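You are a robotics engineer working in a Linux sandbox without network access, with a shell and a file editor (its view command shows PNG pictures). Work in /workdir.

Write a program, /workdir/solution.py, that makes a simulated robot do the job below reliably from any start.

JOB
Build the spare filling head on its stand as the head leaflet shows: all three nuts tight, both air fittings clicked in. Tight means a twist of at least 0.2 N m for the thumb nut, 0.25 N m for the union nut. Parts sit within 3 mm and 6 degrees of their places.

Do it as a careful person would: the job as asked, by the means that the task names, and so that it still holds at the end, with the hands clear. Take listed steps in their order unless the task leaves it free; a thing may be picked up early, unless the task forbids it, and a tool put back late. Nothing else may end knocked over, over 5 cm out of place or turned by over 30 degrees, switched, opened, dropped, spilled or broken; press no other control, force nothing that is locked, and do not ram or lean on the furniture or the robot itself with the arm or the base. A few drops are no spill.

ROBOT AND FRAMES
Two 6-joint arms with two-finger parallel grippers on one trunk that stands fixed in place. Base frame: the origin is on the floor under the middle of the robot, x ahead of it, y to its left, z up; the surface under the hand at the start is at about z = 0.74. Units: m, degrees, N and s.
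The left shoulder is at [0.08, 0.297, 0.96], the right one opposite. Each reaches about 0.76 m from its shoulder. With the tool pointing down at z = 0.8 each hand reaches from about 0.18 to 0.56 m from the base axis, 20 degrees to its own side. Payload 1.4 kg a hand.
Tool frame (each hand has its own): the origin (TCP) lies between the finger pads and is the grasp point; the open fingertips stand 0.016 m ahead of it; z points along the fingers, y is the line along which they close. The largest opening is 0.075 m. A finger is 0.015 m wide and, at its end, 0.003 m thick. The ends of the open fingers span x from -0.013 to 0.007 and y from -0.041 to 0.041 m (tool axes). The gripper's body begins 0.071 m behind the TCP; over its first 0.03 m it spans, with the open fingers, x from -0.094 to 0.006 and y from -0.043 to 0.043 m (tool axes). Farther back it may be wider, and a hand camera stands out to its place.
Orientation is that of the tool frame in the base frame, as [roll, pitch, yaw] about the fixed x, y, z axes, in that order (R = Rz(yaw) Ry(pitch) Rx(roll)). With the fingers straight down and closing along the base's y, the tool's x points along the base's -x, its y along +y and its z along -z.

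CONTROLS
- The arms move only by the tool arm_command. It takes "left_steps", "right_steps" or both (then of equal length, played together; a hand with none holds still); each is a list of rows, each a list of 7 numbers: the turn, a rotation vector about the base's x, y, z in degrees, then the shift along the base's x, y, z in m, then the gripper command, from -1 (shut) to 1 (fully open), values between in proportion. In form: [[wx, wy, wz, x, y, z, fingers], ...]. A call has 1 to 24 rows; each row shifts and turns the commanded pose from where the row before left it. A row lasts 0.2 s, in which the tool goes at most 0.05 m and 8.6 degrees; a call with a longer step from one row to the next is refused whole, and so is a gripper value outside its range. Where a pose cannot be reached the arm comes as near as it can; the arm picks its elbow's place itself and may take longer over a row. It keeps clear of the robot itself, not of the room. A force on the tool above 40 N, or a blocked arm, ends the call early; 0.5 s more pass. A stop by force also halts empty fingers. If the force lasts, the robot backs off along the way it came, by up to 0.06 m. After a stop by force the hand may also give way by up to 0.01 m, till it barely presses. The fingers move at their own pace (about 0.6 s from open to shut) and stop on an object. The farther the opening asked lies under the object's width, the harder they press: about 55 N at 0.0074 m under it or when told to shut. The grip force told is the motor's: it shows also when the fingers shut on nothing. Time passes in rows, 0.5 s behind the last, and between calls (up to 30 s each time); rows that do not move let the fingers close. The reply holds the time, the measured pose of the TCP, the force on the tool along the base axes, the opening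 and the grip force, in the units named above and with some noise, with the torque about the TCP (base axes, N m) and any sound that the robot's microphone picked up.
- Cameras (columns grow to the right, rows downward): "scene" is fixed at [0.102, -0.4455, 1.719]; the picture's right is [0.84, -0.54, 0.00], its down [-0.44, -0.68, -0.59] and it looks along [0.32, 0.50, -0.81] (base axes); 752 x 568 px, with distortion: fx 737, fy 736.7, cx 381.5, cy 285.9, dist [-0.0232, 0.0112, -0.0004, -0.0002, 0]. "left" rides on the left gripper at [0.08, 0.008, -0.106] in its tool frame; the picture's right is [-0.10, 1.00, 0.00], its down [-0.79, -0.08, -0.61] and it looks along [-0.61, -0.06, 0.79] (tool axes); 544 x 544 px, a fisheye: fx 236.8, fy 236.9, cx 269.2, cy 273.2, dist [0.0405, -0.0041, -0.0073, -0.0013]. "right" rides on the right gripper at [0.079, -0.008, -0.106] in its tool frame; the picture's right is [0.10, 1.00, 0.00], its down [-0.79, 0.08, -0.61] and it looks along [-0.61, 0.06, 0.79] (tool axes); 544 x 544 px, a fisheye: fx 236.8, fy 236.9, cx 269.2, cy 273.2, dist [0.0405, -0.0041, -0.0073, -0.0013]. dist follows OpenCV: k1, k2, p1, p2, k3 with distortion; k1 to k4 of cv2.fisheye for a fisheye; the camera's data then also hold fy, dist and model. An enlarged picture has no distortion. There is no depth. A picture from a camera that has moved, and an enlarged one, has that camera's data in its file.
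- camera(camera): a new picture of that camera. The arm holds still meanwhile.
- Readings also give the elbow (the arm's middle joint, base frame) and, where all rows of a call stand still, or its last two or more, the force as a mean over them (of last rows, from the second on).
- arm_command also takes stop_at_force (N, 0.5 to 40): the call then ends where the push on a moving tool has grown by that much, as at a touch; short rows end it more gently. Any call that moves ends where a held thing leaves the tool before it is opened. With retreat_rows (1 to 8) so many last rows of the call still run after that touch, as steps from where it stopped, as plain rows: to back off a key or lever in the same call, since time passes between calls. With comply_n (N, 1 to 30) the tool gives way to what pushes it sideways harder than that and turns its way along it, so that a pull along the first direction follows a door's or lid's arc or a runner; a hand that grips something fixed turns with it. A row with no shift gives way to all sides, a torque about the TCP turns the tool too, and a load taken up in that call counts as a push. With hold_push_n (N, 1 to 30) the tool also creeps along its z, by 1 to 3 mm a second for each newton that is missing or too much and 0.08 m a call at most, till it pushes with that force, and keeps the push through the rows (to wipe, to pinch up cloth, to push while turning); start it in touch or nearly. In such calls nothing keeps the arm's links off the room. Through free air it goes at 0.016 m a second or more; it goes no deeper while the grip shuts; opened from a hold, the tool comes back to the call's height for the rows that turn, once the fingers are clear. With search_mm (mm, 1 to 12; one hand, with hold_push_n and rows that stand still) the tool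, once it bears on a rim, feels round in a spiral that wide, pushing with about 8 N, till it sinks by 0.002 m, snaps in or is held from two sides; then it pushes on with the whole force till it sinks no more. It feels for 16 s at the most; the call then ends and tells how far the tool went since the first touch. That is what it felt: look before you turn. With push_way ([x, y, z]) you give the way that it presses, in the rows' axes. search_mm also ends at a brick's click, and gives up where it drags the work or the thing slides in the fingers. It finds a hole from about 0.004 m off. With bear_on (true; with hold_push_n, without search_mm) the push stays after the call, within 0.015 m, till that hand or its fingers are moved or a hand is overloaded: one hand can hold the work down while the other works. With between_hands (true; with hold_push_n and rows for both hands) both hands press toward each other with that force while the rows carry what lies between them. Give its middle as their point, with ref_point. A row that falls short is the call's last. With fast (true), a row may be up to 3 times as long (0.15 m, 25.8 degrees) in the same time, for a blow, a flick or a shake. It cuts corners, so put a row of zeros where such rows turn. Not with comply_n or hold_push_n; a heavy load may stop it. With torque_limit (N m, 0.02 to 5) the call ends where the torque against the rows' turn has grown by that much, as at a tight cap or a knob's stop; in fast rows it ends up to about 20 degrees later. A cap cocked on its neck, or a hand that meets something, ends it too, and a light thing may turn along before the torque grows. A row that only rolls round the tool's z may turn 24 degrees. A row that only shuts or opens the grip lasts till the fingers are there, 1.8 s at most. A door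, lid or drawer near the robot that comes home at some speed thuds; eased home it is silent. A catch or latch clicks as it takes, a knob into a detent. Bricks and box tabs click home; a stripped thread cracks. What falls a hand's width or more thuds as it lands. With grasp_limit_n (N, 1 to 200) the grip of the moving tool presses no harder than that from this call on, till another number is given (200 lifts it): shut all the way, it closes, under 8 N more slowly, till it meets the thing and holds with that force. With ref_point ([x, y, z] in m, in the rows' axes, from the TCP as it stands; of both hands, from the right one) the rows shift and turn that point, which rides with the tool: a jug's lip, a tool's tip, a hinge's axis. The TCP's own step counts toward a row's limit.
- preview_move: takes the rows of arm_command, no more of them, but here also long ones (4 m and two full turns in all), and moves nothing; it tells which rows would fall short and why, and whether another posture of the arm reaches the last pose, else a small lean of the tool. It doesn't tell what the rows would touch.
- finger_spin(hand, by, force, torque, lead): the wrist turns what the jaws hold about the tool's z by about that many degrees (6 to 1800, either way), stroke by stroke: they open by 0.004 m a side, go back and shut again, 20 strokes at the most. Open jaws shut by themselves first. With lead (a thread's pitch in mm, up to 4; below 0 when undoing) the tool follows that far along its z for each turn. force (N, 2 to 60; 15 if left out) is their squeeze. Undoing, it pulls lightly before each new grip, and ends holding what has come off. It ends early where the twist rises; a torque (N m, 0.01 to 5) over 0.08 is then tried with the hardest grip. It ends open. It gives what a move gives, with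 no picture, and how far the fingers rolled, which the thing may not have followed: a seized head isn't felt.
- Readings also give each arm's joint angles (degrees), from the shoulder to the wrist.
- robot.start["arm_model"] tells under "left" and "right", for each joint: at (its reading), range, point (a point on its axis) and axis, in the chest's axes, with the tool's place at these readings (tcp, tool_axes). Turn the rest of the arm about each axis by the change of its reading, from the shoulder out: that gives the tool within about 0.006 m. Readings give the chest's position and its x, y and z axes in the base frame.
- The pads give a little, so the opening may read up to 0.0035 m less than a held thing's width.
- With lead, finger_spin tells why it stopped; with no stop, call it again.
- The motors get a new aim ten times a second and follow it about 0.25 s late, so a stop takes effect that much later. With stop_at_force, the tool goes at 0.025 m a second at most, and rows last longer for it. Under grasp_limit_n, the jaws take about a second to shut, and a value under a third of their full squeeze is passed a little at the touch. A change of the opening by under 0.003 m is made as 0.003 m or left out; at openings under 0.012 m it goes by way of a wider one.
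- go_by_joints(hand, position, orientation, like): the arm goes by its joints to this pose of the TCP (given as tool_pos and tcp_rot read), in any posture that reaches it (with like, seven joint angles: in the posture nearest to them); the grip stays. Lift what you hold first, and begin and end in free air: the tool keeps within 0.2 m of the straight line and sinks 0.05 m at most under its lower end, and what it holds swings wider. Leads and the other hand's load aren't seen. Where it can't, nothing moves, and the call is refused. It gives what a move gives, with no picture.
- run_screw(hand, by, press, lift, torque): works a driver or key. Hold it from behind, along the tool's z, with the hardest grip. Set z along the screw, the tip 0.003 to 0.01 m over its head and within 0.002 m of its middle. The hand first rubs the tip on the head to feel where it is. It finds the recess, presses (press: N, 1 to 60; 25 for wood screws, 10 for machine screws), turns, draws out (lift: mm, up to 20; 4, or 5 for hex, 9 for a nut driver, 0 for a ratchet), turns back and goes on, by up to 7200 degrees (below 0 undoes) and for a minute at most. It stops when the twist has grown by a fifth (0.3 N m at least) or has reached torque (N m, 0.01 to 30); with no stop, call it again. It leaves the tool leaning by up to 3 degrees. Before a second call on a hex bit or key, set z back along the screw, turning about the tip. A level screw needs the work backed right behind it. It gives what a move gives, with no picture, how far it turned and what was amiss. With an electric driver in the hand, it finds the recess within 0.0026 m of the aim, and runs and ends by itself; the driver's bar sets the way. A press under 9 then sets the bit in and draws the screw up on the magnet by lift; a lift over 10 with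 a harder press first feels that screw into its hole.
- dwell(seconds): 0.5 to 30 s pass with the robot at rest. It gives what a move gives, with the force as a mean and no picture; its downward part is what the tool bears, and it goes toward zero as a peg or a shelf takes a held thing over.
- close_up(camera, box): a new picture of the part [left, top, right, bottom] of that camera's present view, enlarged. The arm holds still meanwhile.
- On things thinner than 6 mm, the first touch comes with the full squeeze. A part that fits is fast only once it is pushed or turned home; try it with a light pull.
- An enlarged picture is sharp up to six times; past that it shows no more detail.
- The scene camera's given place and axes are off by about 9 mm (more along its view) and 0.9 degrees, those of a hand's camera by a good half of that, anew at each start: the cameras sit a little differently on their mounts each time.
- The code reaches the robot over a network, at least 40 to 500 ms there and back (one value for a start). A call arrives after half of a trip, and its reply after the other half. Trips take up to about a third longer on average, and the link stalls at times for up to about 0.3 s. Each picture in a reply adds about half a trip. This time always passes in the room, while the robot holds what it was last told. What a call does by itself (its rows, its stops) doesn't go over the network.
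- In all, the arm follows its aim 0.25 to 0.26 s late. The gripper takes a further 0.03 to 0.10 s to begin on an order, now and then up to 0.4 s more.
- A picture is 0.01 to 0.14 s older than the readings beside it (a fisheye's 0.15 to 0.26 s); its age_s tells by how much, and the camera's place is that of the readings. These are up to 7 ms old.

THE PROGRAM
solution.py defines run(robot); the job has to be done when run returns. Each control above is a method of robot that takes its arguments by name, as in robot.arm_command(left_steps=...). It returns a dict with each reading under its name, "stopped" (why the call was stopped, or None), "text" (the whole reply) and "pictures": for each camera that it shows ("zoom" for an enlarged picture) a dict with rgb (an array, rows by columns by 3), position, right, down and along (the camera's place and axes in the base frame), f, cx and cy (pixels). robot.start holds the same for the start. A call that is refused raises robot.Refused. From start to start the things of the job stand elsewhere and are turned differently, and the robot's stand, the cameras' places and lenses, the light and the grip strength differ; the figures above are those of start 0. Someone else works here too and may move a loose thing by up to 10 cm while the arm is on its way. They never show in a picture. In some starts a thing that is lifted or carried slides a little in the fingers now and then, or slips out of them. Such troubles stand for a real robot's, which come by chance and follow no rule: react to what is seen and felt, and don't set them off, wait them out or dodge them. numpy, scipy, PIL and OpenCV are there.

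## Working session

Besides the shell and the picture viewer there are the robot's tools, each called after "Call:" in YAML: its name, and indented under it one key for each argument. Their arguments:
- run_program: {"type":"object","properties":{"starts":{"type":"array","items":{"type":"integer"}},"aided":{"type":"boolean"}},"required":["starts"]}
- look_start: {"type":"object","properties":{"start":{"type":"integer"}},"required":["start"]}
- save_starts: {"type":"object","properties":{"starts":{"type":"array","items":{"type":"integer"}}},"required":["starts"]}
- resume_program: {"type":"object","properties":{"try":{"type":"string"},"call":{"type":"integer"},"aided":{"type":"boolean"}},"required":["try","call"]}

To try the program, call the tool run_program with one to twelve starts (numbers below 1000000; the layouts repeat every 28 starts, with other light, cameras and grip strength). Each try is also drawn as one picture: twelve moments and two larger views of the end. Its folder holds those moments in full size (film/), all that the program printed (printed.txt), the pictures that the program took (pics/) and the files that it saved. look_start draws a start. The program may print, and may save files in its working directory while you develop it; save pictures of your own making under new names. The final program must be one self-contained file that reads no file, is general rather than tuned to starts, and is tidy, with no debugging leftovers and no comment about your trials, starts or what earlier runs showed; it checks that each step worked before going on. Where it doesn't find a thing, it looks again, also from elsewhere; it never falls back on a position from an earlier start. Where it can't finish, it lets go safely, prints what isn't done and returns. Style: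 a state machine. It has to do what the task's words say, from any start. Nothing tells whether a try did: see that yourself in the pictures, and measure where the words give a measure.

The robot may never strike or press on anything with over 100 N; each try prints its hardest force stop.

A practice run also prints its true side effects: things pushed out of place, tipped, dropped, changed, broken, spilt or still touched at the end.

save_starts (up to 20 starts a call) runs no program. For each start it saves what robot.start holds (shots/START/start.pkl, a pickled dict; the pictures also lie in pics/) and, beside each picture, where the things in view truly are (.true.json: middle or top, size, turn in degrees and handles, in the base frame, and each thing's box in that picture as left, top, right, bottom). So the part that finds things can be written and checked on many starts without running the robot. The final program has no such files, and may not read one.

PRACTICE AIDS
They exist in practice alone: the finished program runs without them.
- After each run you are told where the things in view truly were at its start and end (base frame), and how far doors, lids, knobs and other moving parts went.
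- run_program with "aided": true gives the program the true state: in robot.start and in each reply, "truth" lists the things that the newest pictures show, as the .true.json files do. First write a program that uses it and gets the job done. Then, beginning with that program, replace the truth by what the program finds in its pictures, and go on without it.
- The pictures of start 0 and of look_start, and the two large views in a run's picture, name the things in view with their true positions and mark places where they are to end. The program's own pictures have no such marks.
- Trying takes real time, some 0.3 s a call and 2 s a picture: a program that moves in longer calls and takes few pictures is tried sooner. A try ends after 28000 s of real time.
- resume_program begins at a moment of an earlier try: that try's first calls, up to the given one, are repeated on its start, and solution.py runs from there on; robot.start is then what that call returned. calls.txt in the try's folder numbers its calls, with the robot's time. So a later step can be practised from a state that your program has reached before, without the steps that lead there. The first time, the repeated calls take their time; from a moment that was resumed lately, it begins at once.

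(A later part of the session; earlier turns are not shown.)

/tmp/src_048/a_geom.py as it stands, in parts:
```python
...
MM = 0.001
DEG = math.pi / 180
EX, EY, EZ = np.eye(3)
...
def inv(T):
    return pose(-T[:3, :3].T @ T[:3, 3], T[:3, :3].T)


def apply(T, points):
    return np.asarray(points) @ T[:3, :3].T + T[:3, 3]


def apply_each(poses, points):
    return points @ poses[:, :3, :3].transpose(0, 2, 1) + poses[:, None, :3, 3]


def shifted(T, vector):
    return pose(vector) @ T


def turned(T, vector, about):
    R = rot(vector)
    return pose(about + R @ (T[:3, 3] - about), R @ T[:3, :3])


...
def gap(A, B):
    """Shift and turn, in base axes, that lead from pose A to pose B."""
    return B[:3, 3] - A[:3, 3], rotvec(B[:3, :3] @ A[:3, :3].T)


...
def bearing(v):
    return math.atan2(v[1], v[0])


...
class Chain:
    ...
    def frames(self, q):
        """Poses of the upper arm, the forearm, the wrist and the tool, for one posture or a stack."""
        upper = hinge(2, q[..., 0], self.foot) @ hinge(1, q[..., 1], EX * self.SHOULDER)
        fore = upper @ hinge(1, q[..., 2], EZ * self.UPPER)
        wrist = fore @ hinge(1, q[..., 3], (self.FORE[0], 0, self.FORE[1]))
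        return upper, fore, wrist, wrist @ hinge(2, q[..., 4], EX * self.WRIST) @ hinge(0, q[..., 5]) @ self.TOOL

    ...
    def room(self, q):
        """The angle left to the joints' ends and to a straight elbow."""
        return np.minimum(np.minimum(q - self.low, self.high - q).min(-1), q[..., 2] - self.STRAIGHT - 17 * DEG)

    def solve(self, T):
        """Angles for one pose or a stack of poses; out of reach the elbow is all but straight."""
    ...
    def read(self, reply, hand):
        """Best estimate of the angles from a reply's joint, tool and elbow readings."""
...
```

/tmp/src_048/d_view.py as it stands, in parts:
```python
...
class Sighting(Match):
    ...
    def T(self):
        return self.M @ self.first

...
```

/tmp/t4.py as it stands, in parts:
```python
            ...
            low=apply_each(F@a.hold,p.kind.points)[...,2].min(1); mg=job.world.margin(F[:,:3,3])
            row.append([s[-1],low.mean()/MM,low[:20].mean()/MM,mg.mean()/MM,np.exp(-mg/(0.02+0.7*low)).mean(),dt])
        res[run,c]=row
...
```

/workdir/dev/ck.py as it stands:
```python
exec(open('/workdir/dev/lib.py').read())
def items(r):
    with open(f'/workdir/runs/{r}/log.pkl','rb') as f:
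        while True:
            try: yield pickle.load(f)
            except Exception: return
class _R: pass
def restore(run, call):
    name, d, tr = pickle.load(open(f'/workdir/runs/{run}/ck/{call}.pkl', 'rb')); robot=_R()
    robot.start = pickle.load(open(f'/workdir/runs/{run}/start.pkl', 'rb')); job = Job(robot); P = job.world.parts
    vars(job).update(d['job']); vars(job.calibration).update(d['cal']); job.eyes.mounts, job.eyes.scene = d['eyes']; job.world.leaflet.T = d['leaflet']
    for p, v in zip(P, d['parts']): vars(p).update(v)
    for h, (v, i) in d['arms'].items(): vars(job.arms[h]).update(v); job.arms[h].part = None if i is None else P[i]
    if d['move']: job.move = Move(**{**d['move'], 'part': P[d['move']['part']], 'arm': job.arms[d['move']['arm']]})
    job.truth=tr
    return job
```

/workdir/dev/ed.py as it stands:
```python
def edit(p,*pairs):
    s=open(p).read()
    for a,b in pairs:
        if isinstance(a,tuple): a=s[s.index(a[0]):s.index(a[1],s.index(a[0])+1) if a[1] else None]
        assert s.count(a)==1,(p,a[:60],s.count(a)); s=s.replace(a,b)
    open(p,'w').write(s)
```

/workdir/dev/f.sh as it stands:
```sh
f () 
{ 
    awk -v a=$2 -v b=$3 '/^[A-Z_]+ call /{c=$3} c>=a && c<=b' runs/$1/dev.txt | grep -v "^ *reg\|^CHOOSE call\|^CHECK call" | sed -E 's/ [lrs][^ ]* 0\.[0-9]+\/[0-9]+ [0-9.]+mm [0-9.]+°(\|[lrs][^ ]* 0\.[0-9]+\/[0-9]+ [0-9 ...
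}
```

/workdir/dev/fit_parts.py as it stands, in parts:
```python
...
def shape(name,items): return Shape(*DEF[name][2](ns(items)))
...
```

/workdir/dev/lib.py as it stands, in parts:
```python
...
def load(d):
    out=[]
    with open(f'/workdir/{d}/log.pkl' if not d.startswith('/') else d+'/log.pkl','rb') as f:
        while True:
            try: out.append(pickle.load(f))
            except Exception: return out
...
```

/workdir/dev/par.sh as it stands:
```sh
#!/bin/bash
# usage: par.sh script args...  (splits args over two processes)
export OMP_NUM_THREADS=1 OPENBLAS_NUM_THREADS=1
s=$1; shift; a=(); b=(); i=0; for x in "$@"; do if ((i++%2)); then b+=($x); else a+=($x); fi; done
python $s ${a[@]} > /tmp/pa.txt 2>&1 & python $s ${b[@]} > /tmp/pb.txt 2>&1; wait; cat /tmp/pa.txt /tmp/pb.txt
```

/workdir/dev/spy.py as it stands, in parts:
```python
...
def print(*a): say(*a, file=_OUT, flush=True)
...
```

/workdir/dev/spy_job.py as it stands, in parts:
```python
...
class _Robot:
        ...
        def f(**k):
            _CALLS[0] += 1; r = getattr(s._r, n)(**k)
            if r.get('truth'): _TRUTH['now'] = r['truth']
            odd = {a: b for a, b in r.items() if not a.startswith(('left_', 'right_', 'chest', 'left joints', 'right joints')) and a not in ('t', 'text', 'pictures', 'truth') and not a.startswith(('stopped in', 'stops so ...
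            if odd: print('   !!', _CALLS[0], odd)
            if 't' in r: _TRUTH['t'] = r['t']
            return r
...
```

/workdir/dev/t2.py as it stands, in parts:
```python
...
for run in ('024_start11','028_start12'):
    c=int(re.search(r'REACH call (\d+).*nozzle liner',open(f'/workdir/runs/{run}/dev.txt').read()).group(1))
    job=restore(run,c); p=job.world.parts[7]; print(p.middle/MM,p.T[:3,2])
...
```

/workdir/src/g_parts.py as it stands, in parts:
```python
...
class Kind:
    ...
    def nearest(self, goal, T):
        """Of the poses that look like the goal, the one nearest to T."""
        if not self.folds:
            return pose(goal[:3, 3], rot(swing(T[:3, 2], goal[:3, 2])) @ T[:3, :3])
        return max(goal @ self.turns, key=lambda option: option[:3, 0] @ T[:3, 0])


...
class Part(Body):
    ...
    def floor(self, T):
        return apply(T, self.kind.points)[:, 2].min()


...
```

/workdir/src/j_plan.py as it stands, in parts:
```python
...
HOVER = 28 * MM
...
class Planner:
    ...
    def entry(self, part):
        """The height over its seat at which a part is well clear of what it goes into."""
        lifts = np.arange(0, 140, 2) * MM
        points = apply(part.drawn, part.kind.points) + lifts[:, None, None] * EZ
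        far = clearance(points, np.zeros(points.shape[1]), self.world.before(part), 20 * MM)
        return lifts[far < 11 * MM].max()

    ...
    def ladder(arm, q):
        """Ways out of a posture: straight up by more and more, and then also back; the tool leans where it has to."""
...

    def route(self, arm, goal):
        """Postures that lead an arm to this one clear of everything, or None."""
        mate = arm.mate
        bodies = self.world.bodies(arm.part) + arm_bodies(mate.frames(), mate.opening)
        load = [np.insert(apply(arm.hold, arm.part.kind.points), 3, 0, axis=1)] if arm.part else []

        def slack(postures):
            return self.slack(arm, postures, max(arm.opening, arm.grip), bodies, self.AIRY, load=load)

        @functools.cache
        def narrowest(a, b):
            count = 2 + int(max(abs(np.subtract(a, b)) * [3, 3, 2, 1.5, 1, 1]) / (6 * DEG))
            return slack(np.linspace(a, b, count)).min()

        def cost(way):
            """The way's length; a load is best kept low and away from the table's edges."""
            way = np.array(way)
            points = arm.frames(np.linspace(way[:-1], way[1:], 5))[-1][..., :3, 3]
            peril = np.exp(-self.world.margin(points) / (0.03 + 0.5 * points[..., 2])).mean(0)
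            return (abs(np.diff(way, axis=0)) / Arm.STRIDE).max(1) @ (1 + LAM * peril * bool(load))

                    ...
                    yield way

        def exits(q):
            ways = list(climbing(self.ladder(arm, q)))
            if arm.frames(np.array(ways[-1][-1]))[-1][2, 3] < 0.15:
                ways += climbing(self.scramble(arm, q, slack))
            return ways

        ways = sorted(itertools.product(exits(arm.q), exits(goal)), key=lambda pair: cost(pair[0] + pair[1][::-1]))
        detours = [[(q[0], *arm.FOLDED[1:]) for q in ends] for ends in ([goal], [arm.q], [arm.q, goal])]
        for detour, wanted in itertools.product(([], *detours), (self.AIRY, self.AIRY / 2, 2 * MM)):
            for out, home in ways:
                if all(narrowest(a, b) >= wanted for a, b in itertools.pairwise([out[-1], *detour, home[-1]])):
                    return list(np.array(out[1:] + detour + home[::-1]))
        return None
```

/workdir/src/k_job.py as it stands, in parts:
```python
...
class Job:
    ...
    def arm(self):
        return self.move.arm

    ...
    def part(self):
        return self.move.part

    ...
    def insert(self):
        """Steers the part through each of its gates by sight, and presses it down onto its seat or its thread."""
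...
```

```bash
cd /workdir; cat > /tmp/t5.py <<'E'
import sys,re; sys.path.insert(0,'/workdir/dev')
exec(open('/workdir/dev/ck.py').read())
for run,cs in (('048_start82',[1290]),('046_start61',None)):
    allc=[c for c in sorted(int(f[:-4]) for f in os.listdir(f'/workdir/runs/{run}/ck')) if pickle.load(open(f'/workdir/runs/{run}/ck/{c}.pkl','rb'))[0]=='carry']
    for c in cs or allc[-2:]:
        job=restore(run,c); m=job.move; a=m.arm; p=m.part; P=job.planner
        lift=P.entry(p) if m.final else HOVER
        goal=p.kind.nearest(shifted(m.goal,EZ*lift),m.place@a.hold); q=a.solve(goal@inv(a.hold))
        for LAM in (0,6,30):
            way=np.array([a.q]+P.route(a,q)); F=a.frames(way)[-1]; low=apply_each(F@a.hold,p.kind.points)[...,2].min(1)
            print(run,c,p.kind.name,m.final,LAM,(np.c_[F[:,:2,3],low]/MM).round().astype(int).tolist())
E
python /tmp/t5.py; . dev/f.sh; f 046_start61 1250 1400 200 | grep -A12 "REACH call.*blue" | head -40
```

```text
048_start82 1290 cap gripper True 0 [[-369, -23, 18], [-369, -23, 43], [-369, -23, 73], [-36, -6, 165], [-36, -6, 135], [-36, -6, 110]]
048_start82 1290 cap gripper True 6 [[-369, -23, 18], [-369, -23, 43], [-369, -23, 73], [-36, -6, 165], [-36, -6, 135], [-36, -6, 110]]
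048_start82 1290 cap gripper True 30 [[-369, -23, 18], [-369, -23, 43], [-36, -6, 205], [-36, -6, 165], [-36, -6, 135], [-36, -6, 110]]Traceback (most recent call last):
  File "/tmp/t5.py", line 10, in <module>
    way=np.array([a.q]+P.route(a,q)); F=a.frames(way)[-1]; low=apply_each(F@a.hold,p.kind.points)[...,2].min(1)
                 ~~~~~^~~~~~~~~~~~~
TypeError: can only concatenate list (not "NoneType") to list
```

```bash
cd /workdir; cat > /tmp/t6.py <<'E'
import sys,re; sys.path.insert(0,'/workdir/dev')
exec(open('/workdir/dev/ck.py').read())
for run in sys.argv[1:]:
    txt=open(f'/workdir/runs/{run}/dev.txt').read()
    if not os.path.isdir(f'/workdir/runs/{run}/ck'): continue
    ck=sorted(int(f[:-4]) for f in os.listdir(f'/workdir/runs/{run}/ck'))
    for m in re.finditer(r"!! (\d+) \{'stopped': 'stopped in row (\d+) .*left the tool",txt):
        c=int(m[1]); after=[k for k in ck if k>=c]
        try:
            j=restore(run,after[0]); mv=j.move; i=j.world.parts.index(mv.part); a=mv.arm
            b=restore(run,[k for k in ck if k<c][-1]); 
            for k in after[1:]:
                name=pickle.load(open(f'/workdir/runs/{run}/ck/{k}.pkl','rb'))[0]
                if name in('reach','seek','check'): break
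            p=restore(run,k).world.parts[i]
            print(run,c,'row',m[2],mv.part.kind.name[-12:],'org',(apply(mv.origin,p.shape.middle)/MM).round(),'up%.1f'%mv.origin[2,2],'stop',(mv.part.middle/MM).round(),'low %.0f'%(mv.part.floor(mv.part.T)/MM),'->',None if p.T is None else ((p.middle/MM).round(),round(p.T[2,2],1)))
        except Exception as e: print(run,c,repr(e)[:60])
E
dev/par.sh /tmp/t6.py $(ls runs | grep "^04[45678]\|^038") | sort | sed 's/array//g; s/np.float64//g'
```

```text
038_start46 220 row 8 thumb nut org [117.  62.  10.] up1.0 stop [116.  64.  37.] low 27 -> (([112.,  60.,  11.]), (1.0))
038_start46 592 row 7 thumb nut org [111.  62.   9.] up1.0 stop [112.  63.  33.] low 23 -> (([113.,  65.,  10.]), (1.0))
038_start46 900 row 8 valve stem org [-323.  148.   47.] up1.0 stop [-324.  150.   74.] low 25 -> (([-270.,  136.,   14.]), (0.1))
044_start22 1321 row 8 air cylinder org [313.  67.  23.] up1.0 stop [314.  71.  52.] low 28 -> (([299.,  62.,  24.]), (1.0))
044_start22 1592 row 6 cap gripper org [-374. -200.   40.] up1.0 stop [-375. -198.   68.] low 28 -> (([-374., -200.,   40.]), (1.0))
044_start22 1927 row 8  air fitting org [  75. -202.   11.] up-0.0 stop [  73. -203.   36.] low 28 -> (([  73., -214.,    8.]), (-0.0))
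044_start22 493 row 6 buffer org [136.  27.  20.] up-0.0 stop [140. -42.  99.] low 87 -> (([153.,  27.,  11.]), (0.0))
044_start22 651 row 13 drip dish org [357. 177.   8.] up1.0 stop [35.  2. 33.] low 24 -> (([35.,  2., 33.]), (1.0))
044_start24 203 row 7 valve stem org [-391.  -48.   48.] up1.0 stop [-392.  -45.   79.] low 30 -> (([-391.,  -48.,   49.]), (1.0))
044_start24 310 row 8 thumb nut org [-93. -86.  11.] up1.0 stop [ -75. -126.   36.] low 26 -> (([ 361., -110.,   10.]), (1.0))
045_start56 1386 row 2  air fitting org [ 143. -129.    7.] up-0.0 stop [ 37.  -4. 191.] low 175 -> (([ 37.,  -4., 191.]), (1.0))
045_start56 317 row 7 arrier plate org [  32. -202.    9.] up1.0 stop [  37. -193.   43.] low 32 -> (([  31., -201.,    8.]), (1.0))
046_start61 1251 row 8  air fitting org [-323.  105.    5.] up0.0 stop [  -0. -202.  117.] low 109 -> None
046_start62 1187 row 8  air fitting org [ -47. -111.    8.] up0.0 stop [ -39. -101.  123.] low 114 -> (([  -9., -117.,    8.]), (-0.0))
046_start63 238 row 14  air fitting org [-68.  15.  15.] up-0.0 stop [239. -67.  35.] low 28 -> (([213., -84.,   7.]), (-0.0))
046_start63 808 row 7 valve stem org [-356. -176.   50.] up1.0 stop [-357. -174.   80.] low 31 -> (([-357., -173.,   49.]), (1.0))
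046_start64 724 row 6 valve body org [302.  35.  38.] up1.0 stop [300.  52. 198.] low 158 -> (([345., -75.,  27.]), (0.0))
046_start67 1292 row 6  air fitting org [  50. -205.    8.] up-0.0 stop [  42. -172.   66.] low 58 -> (([  -6., -147.,    7.]), (-0.0))
047_start68 1500 row 7 air cylinder org [-5. 87. 24.] up1.0 stop [  4.  70. 153.] low 128 -> (([112., 121.,  23.]), (-0.1))
047_start68 626 row 6 valve body org [191.  49.  38.] up1.0 stop [199.  61. 120.] low 79 -> None
047_start70 1098 row 9 cap gripper org [ 421. -155.   41.] up1.0 stop [ 424. -148.   74.] low 34 -> (([ 360., -196.,   17.]), (0.1))
047_start72 883 row 9 nozzle liner org [-376. -187.   52.] up1.0 stop [-377. -181.   84.] low 33 -> (([-373., -186.,   51.]), (1.0))
048_start76 1260 row 1  air fitting org [-326.  113.    9.] up0.6 stop [-33.  -9. 117.] low 101 -> (([-33.,  -8., 117.]), (1.0))
048_start77 1232 TypeError("'NoneType' object is not subscriptable")
048_start78 312 row 9 arrier plate org [  32. -163.   12.] up1.0 stop [  41. -187.   47.] low 32 -> (([  30., -175.,    8.]), (1.0))
048_start82 1291 row 7 cap gripper org [-376.  -14.   38.] up1.0 stop [-294.   16.  139.] low 98 -> None
```

```bash
cd /workdir; python - <<'E'
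exec(open('/workdir/dev/ed.py').read())
edit('/workdir/src/j_plan.py',
('''    def route(self, arm, goal):
''','''    def skims(self, arm, goal):
        """Ways that keep the tool low while it goes toward a posture, the longest first."""
        way = self.ladder(arm, arm.q)[:2][-1]
        T, there = arm.frames(np.array([way[-1], goal]))[-1]
        for share in (0.8, 0.65, 0.5, 0.35):
            shift = share * gap(T, there)[0] * [1, 1, 0]
            swivel = bearing(T[:3, 3] + shift - arm.foot) - bearing(T[:3, 3] - arm.foot)
            q = arm.solve(shifted(turned(T, EZ * swivel, T[:3, 3]), shift))
            if arm.room(q) > 5 * DEG:
                yield list(map(tuple, [*way, q]))

    def route(self, arm, goal):
'''),
('''        ways = sorted(itertools.product(exits(arm.q), exits(goal)), key=lambda pair: cost(pair[0] + pair[1][::-1]))
''','''        outs = exits(arm.q)
        for skim in self.skims(arm, goal) if load else ():
            if skim[:-1] in outs and narrowest(*skim[-2:]) >= self.AIRY:
                outs += [skim + way[1:] for way in exits(np.array(skim[-1]))]
                break
        ways = sorted(itertools.product(outs, exits(goal)), key=lambda pair: cost(pair[0] + pair[1][::-1]))
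'''))
E
sed -i 's/row.append(\[s\[-1\],low.mean()\/MM,low\[:20\].mean()\/MM,mg.mean()\/MM,np.exp(-mg\/(0.02+0.7\*low)).mean(),dt\])/pe=np.exp(-mg\/(0.02+0.7*low)); row.append([s[-1],low.mean()\/MM,low[u<5].mean()\/MM,100*pe.mean(),100*pe.max(),dt])/; s/for LAM in (0,6,30)/for LAM in (0,10,30,100)/' /tmp/t4.py; dev/par.sh /tmp/t4.py 048_start82 047_start68 046_start61 048_start79;  sed -i 's/for LAM in (0,6,30)/for LAM in (0,30)/; s/,(.046_start61.,None)/,/' /tmp/t5.py; python /tmp/t5.py
```

```text
38
[[ 12.9  114.94  87.36  14.52  28.54   0.18]
 [ 13.18 112.69  83.76  13.03  24.51   0.19]
 [ 13.32 111.42  82.65  12.85  24.41   0.19]
 [ 13.45 111.28  82.26  12.64  24.13   0.19]]
45
[[ 13.38 113.99  78.66  14.    27.09   0.18]
 [ 13.47 112.74  76.82  13.34  25.5    0.18]
 [ 13.69 112.64  76.83  13.02  24.56   0.18]
 [ 13.73 112.9   76.52  12.94  24.31   0.18]]
048_start82 1290 cap gripper True 0 [[-369, -23, 18], [-369, -23, 43], [-369, -23, 73], [-36, -6, 165], [-36, -6, 135], [-36, -6, 110]]
048_start82 1290 cap gripper True 30 [[-369, -23, 18], [-369, -23, 43], [-202, -14, 43], [-202, -14, 68], [-202, -14, 98], [-202, -14, 138], [-36, -6, 165], [-36, -6, 135], [-36, -6, 110]]
```

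```bash
cd /workdir; ls src dev runs | head -120; wc -l src/*.py; grep -n "LAM" src/*.py; awk 'length>120 {print FILENAME": "FNR}' src/*.py
```

```text
dev:
all.pkl
an_arm.py
ba.py
bias.py
cal.pkl
cases.py
ck.py
det0.py
drift.py
ed.py
exp1.py
exp2.py
exp3.py
exp4.py
exp5.py
exp7.py
exp8.py
exp_head.py
exp_survey.py
f.sh
fake.py
final.py
fit_all.py
fit_board.py
fit_fing.py
fit_parts.py
fit_parts0.py
fit_stand.py
fit_stand2.py
flip.py
found
fric.pkl
gask.py
kin0.py
lay.py
layouts.txt
leaf.png
leaf.py
lib.py
lint.py
m.png
m0.png
m1.png
mem.sh
mk.sh
o.png
ov.sh
over.sh
paints.pkl
paints.py
par.sh
plot.py
resurvey.py
s.sh
scene.pkl
show.sh
show_found.py
sim_plan.py
spy.py
spy_job.py
stop11.py
stress.py
strokes.pkl
sv.py
t.py
t2.py
times.py
true.py
yaw.py

runs:
002_start0
003_start0
004_start0
004_start1
006_start0
006_start1
006_start2
006_start3
007_start0
008_start0
008_start3
009_start0
010_start0
011_start1
011_start2
012_start0
012_start11
012_start12
012_start13
012_start15
012_start16
012_start18
012_start4
012_start5
012_start7
012_start8
012_start9
013_start0
014_start0
015_start0
016_start0
017_start0
018_start0
018_start10
018_start3
019_start1
019_start11
019_start12
019_start15
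019_start16
019_start18
019_start2
019_start3
019_start4
019_start5
019_start7
019_start9
020_start0
   204 src/a_geom.py
   302 src/b_shapes.py
    77 src/c_models.py
    76 src/c_robot.py
   323 src/d_view.py
    92 src/e_calib.py
   236 src/f_arm.py
   226 src/g_parts.py
   110 src/h_sight.py
   243 src/i_find.py
   382 src/j_plan.py
   534 src/k_job.py
  2805 total
src/j_plan.py:357:            return (abs(np.diff(way, axis=0)) / Arm.STRIDE).max(1) @ (1 + LAM * peril * bool(load))
src/i_find.py: 196
```

```bash
cd /workdir; for f in src/*.py; do diff -u /tmp/src_048/$(basename $f) $f; done; cat dev/mk.sh
```

```text
--- /tmp/src_048/g_parts.py	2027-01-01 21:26:22.457661088 +0000
+++ src/g_parts.py	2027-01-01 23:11:52.874479956 +0000
@@ -173,9 +173,10 @@
 
     def adopt(self, seen):
         """Takes the pose of a sighting if that is sure, and tells if it is."""
-        if seen.credit > 0.39:
+        sure = seen.credit > (0.46 if self.kind.click else 0.39)
+        if sure:
             self.T = self.kind.nearest(seen.T, self.T)
-        return seen.credit > 0.39
+        return sure
 
     def floor(self, T):
         return apply(T, self.kind.points)[:, 2].min()
@@ -208,10 +209,18 @@
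     def bodies(self, *but):
         return [*self.bench, self.leaflet] + [part for part in self.parts if part.T is not None and part not in but]
 
+    def things(self, *but):
+        """All that is on the table."""
+        return [body for body in self.bodies(*but) if body is not self.table]
+
     def before(self, part):
         """The bench as it will be when it is this part's turn, without the loose parts."""
         return [*self.bench, self.leaflet] + [Body(p.shape, p.drawn) for p in self.parts[:self.parts.index(part)]]
 
+    def margin(self, points):
+        """How far some points are from the table's front and left edges."""
+        return (points[..., :2] - self.AREA[0]).min(-1)
+
     def grid(self, step):
         xs, ys = (np.arange(low + step / 2, high, step) for low, high in self.AREA.T)
         return np.stack([*np.meshgrid(xs, ys), np.zeros((len(ys), len(xs)))], -1)
--- /tmp/src_048/i_find.py	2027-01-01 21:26:22.457733158 +0000
+++ src/i_find.py	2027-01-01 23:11:52.875993196 +0000
@@ -192,7 +192,9 @@
             return None, 0
         poses, scores = self.climb(kind, seeds, max(2.5 * MM, kind.shape.radius / 14), False)
         leaning, gains = self.climb(kind, poses[:8], 2.5 * MM, True)
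-        poses, scores = np.concatenate([poses, leaning]), np.concatenate([scores, gains - 0.06])
+        odd = abs(np.arccos(leaning[:, 2, 2:3]) - [math.acos(rest[2, 2]) for rest in kind.rests]).min(1) > 12 * DEG
+        alone = clearance(apply_each(leaning, kind.points), np.zeros(len(kind.points)), self.world.things(), 0.1) > 5 * MM
+        poses, scores = np.concatenate([poses, leaning]), np.concatenate([scores, gains - 0.06 - (odd & alone)])
 
         def near(hints):
             return sum(kind.apart(poses, T) < 8 * MM for hinted, T in hints if hinted is kind)
--- /tmp/src_048/j_plan.py	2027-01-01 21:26:22.457693948 +0000
+++ src/j_plan.py	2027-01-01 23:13:34.711486706 +0000
@@ -153,8 +153,7 @@
         """Free places on the table, each with a cost for how cramped it is."""
         cells = self.world.grid(15 * MM).reshape(-1, 3)
         columns = cells[:, None] + np.array([4, 20, 60])[:, None] * EZ * MM
-        things = [body for body in self.world.bodies(part) if body is not self.world.table]
-        free = np.minimum(clearance(columns, np.zeros(3), things, 0.2), (cells[:, :2] - self.world.AREA[0]).min(1))
+        free = np.minimum(clearance(columns, np.zeros(3), self.world.things(part), 0.2), self.world.margin(cells))
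         free -= np.sort(part.shape.high - part.shape.low)[1] / 2
         shoulders = np.array([apply(self.calibration.base, arm.chain.foot) for arm in self.arms.values()])
         away = np.linalg.norm((cells[:, None] - shoulders)[..., :2], axis=-1)
@@ -171,8 +170,7 @@
         bodies = self.world.bodies(part)
         picks = {arm: self.holds(arm, part, part.T, HOVER, bodies) for arm in self.arms.values()}
         picks = {arm: pick for arm, pick in picks.items() if np.isfinite(pick[0]).any()}
-        things = [body for body in bodies if body is not self.world.table]
-        lying = part.T[2, 2] < 0.9
+        things, lying = self.world.things(part), part.T[2, 2] < 0.9
         rests = [rest for rest in part.kind.rests if rest[2, 2] > 0.9 or (lying and abs(rest[2, 2]) < 0.13)]
         options = []
         for (spot, cramped), rest in itertools.product(self.spots(part) if picks else (), rests):
@@ -326,6 +324,17 @@
             way = way + [tries[(merit + np.minimum(arm.room(tries) - 4 * DEG, 0)).argmax()]]
             yield way
 
+    def skims(self, arm, goal):
+        """Ways that keep the tool low while it goes toward a posture, the longest first."""
+        way = self.ladder(arm, arm.q)[:2][-1]
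+        T, there = arm.frames(np.array([way[-1], goal]))[-1]
+        for share in (0.8, 0.65, 0.5, 0.35):
+            shift = share * gap(T, there)[0] * [1, 1, 0]
+            swivel = bearing(T[:3, 3] + shift - arm.foot) - bearing(T[:3, 3] - arm.foot)
+            q = arm.solve(shifted(turned(T, EZ * swivel, T[:3, 3]), shift))
+            if arm.room(q) > 5 * DEG:
+                yield list(map(tuple, [*way, q]))
+
     def route(self, arm, goal):
         """Postures that lead an arm to this one clear of everything, or None."""
         mate = arm.mate
@@ -340,8 +349,12 @@
             count = 2 + int(max(abs(np.subtract(a, b)) * [3, 3, 2, 1.5, 1, 1]) / (6 * DEG))
             return slack(np.linspace(a, b, count)).min()
 
-        def length(way):
-            return (abs(np.diff(way, axis=0)) / Arm.STRIDE).max(1).sum()
+        def cost(way):
+            """The way's length; a load is best kept low and away from the table's edges."""
+            way = np.array(way)
+            points = arm.frames(np.linspace(way[:-1], way[1:], 5))[-1][..., :3, 3]
+            peril = np.exp(-self.world.margin(points) / (0.03 + 0.5 * points[..., 2])).mean(0)
+            return (abs(np.diff(way, axis=0)) / Arm.STRIDE).max(1) @ (1 + LAM * peril * bool(load))
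 
         def climbing(ways):
             for way in (list(map(tuple, way)) for way in ways):
@@ -355,7 +368,12 @@
                 ways += climbing(self.scramble(arm, q, slack))
             return ways
 
-        ways = sorted(itertools.product(exits(arm.q), exits(goal)), key=lambda pair: length(pair[0] + pair[1][::-1]))
+        outs = exits(arm.q)
+        for skim in self.skims(arm, goal) if load else ():
+            if skim[:-1] in outs and narrowest(*skim[-2:]) >= self.AIRY:
+                outs += [skim + way[1:] for way in exits(np.array(skim[-1]))]
+                break
+        ways = sorted(itertools.product(outs, exits(goal)), key=lambda pair: cost(pair[0] + pair[1][::-1]))
         detours = [[(q[0], *arm.FOLDED[1:]) for q in ends] for ends in ([goal], [arm.q], [arm.q, goal])]
         for detour, wanted in itertools.product(([], *detours), (self.AIRY, self.AIRY / 2, 2 * MM)):
             for out, home in ways:
--- /tmp/src_048/k_job.py	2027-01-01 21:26:22.457714218 +0000
+++ src/k_job.py	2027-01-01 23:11:52.876099006 +0000
@@ -446,7 +446,7 @@
             if self.snapped():
                 return State.RELEASE
             self.measure(part, 1.5 * MM, 2 * DEG)
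-            if part.height > 4 * MM:
+            if abs(part.height) > 4 * MM:
                 break
         raise Trouble(f"the {part.kind.name} does not click in")
 
#!/bin/bash
# usage: mk.sh [extra files]; RES=runs/NNN_startS/ck/N.pkl
cd /workdir; cat src/*.py dev/spy.py dev/spy_job.py "$@" > solution.py; echo "RESUME='/workdir/$RES'" >> solution.py; python -c "compile(open('solution.py').read(),'s','exec')"
python dev/lint.py
```

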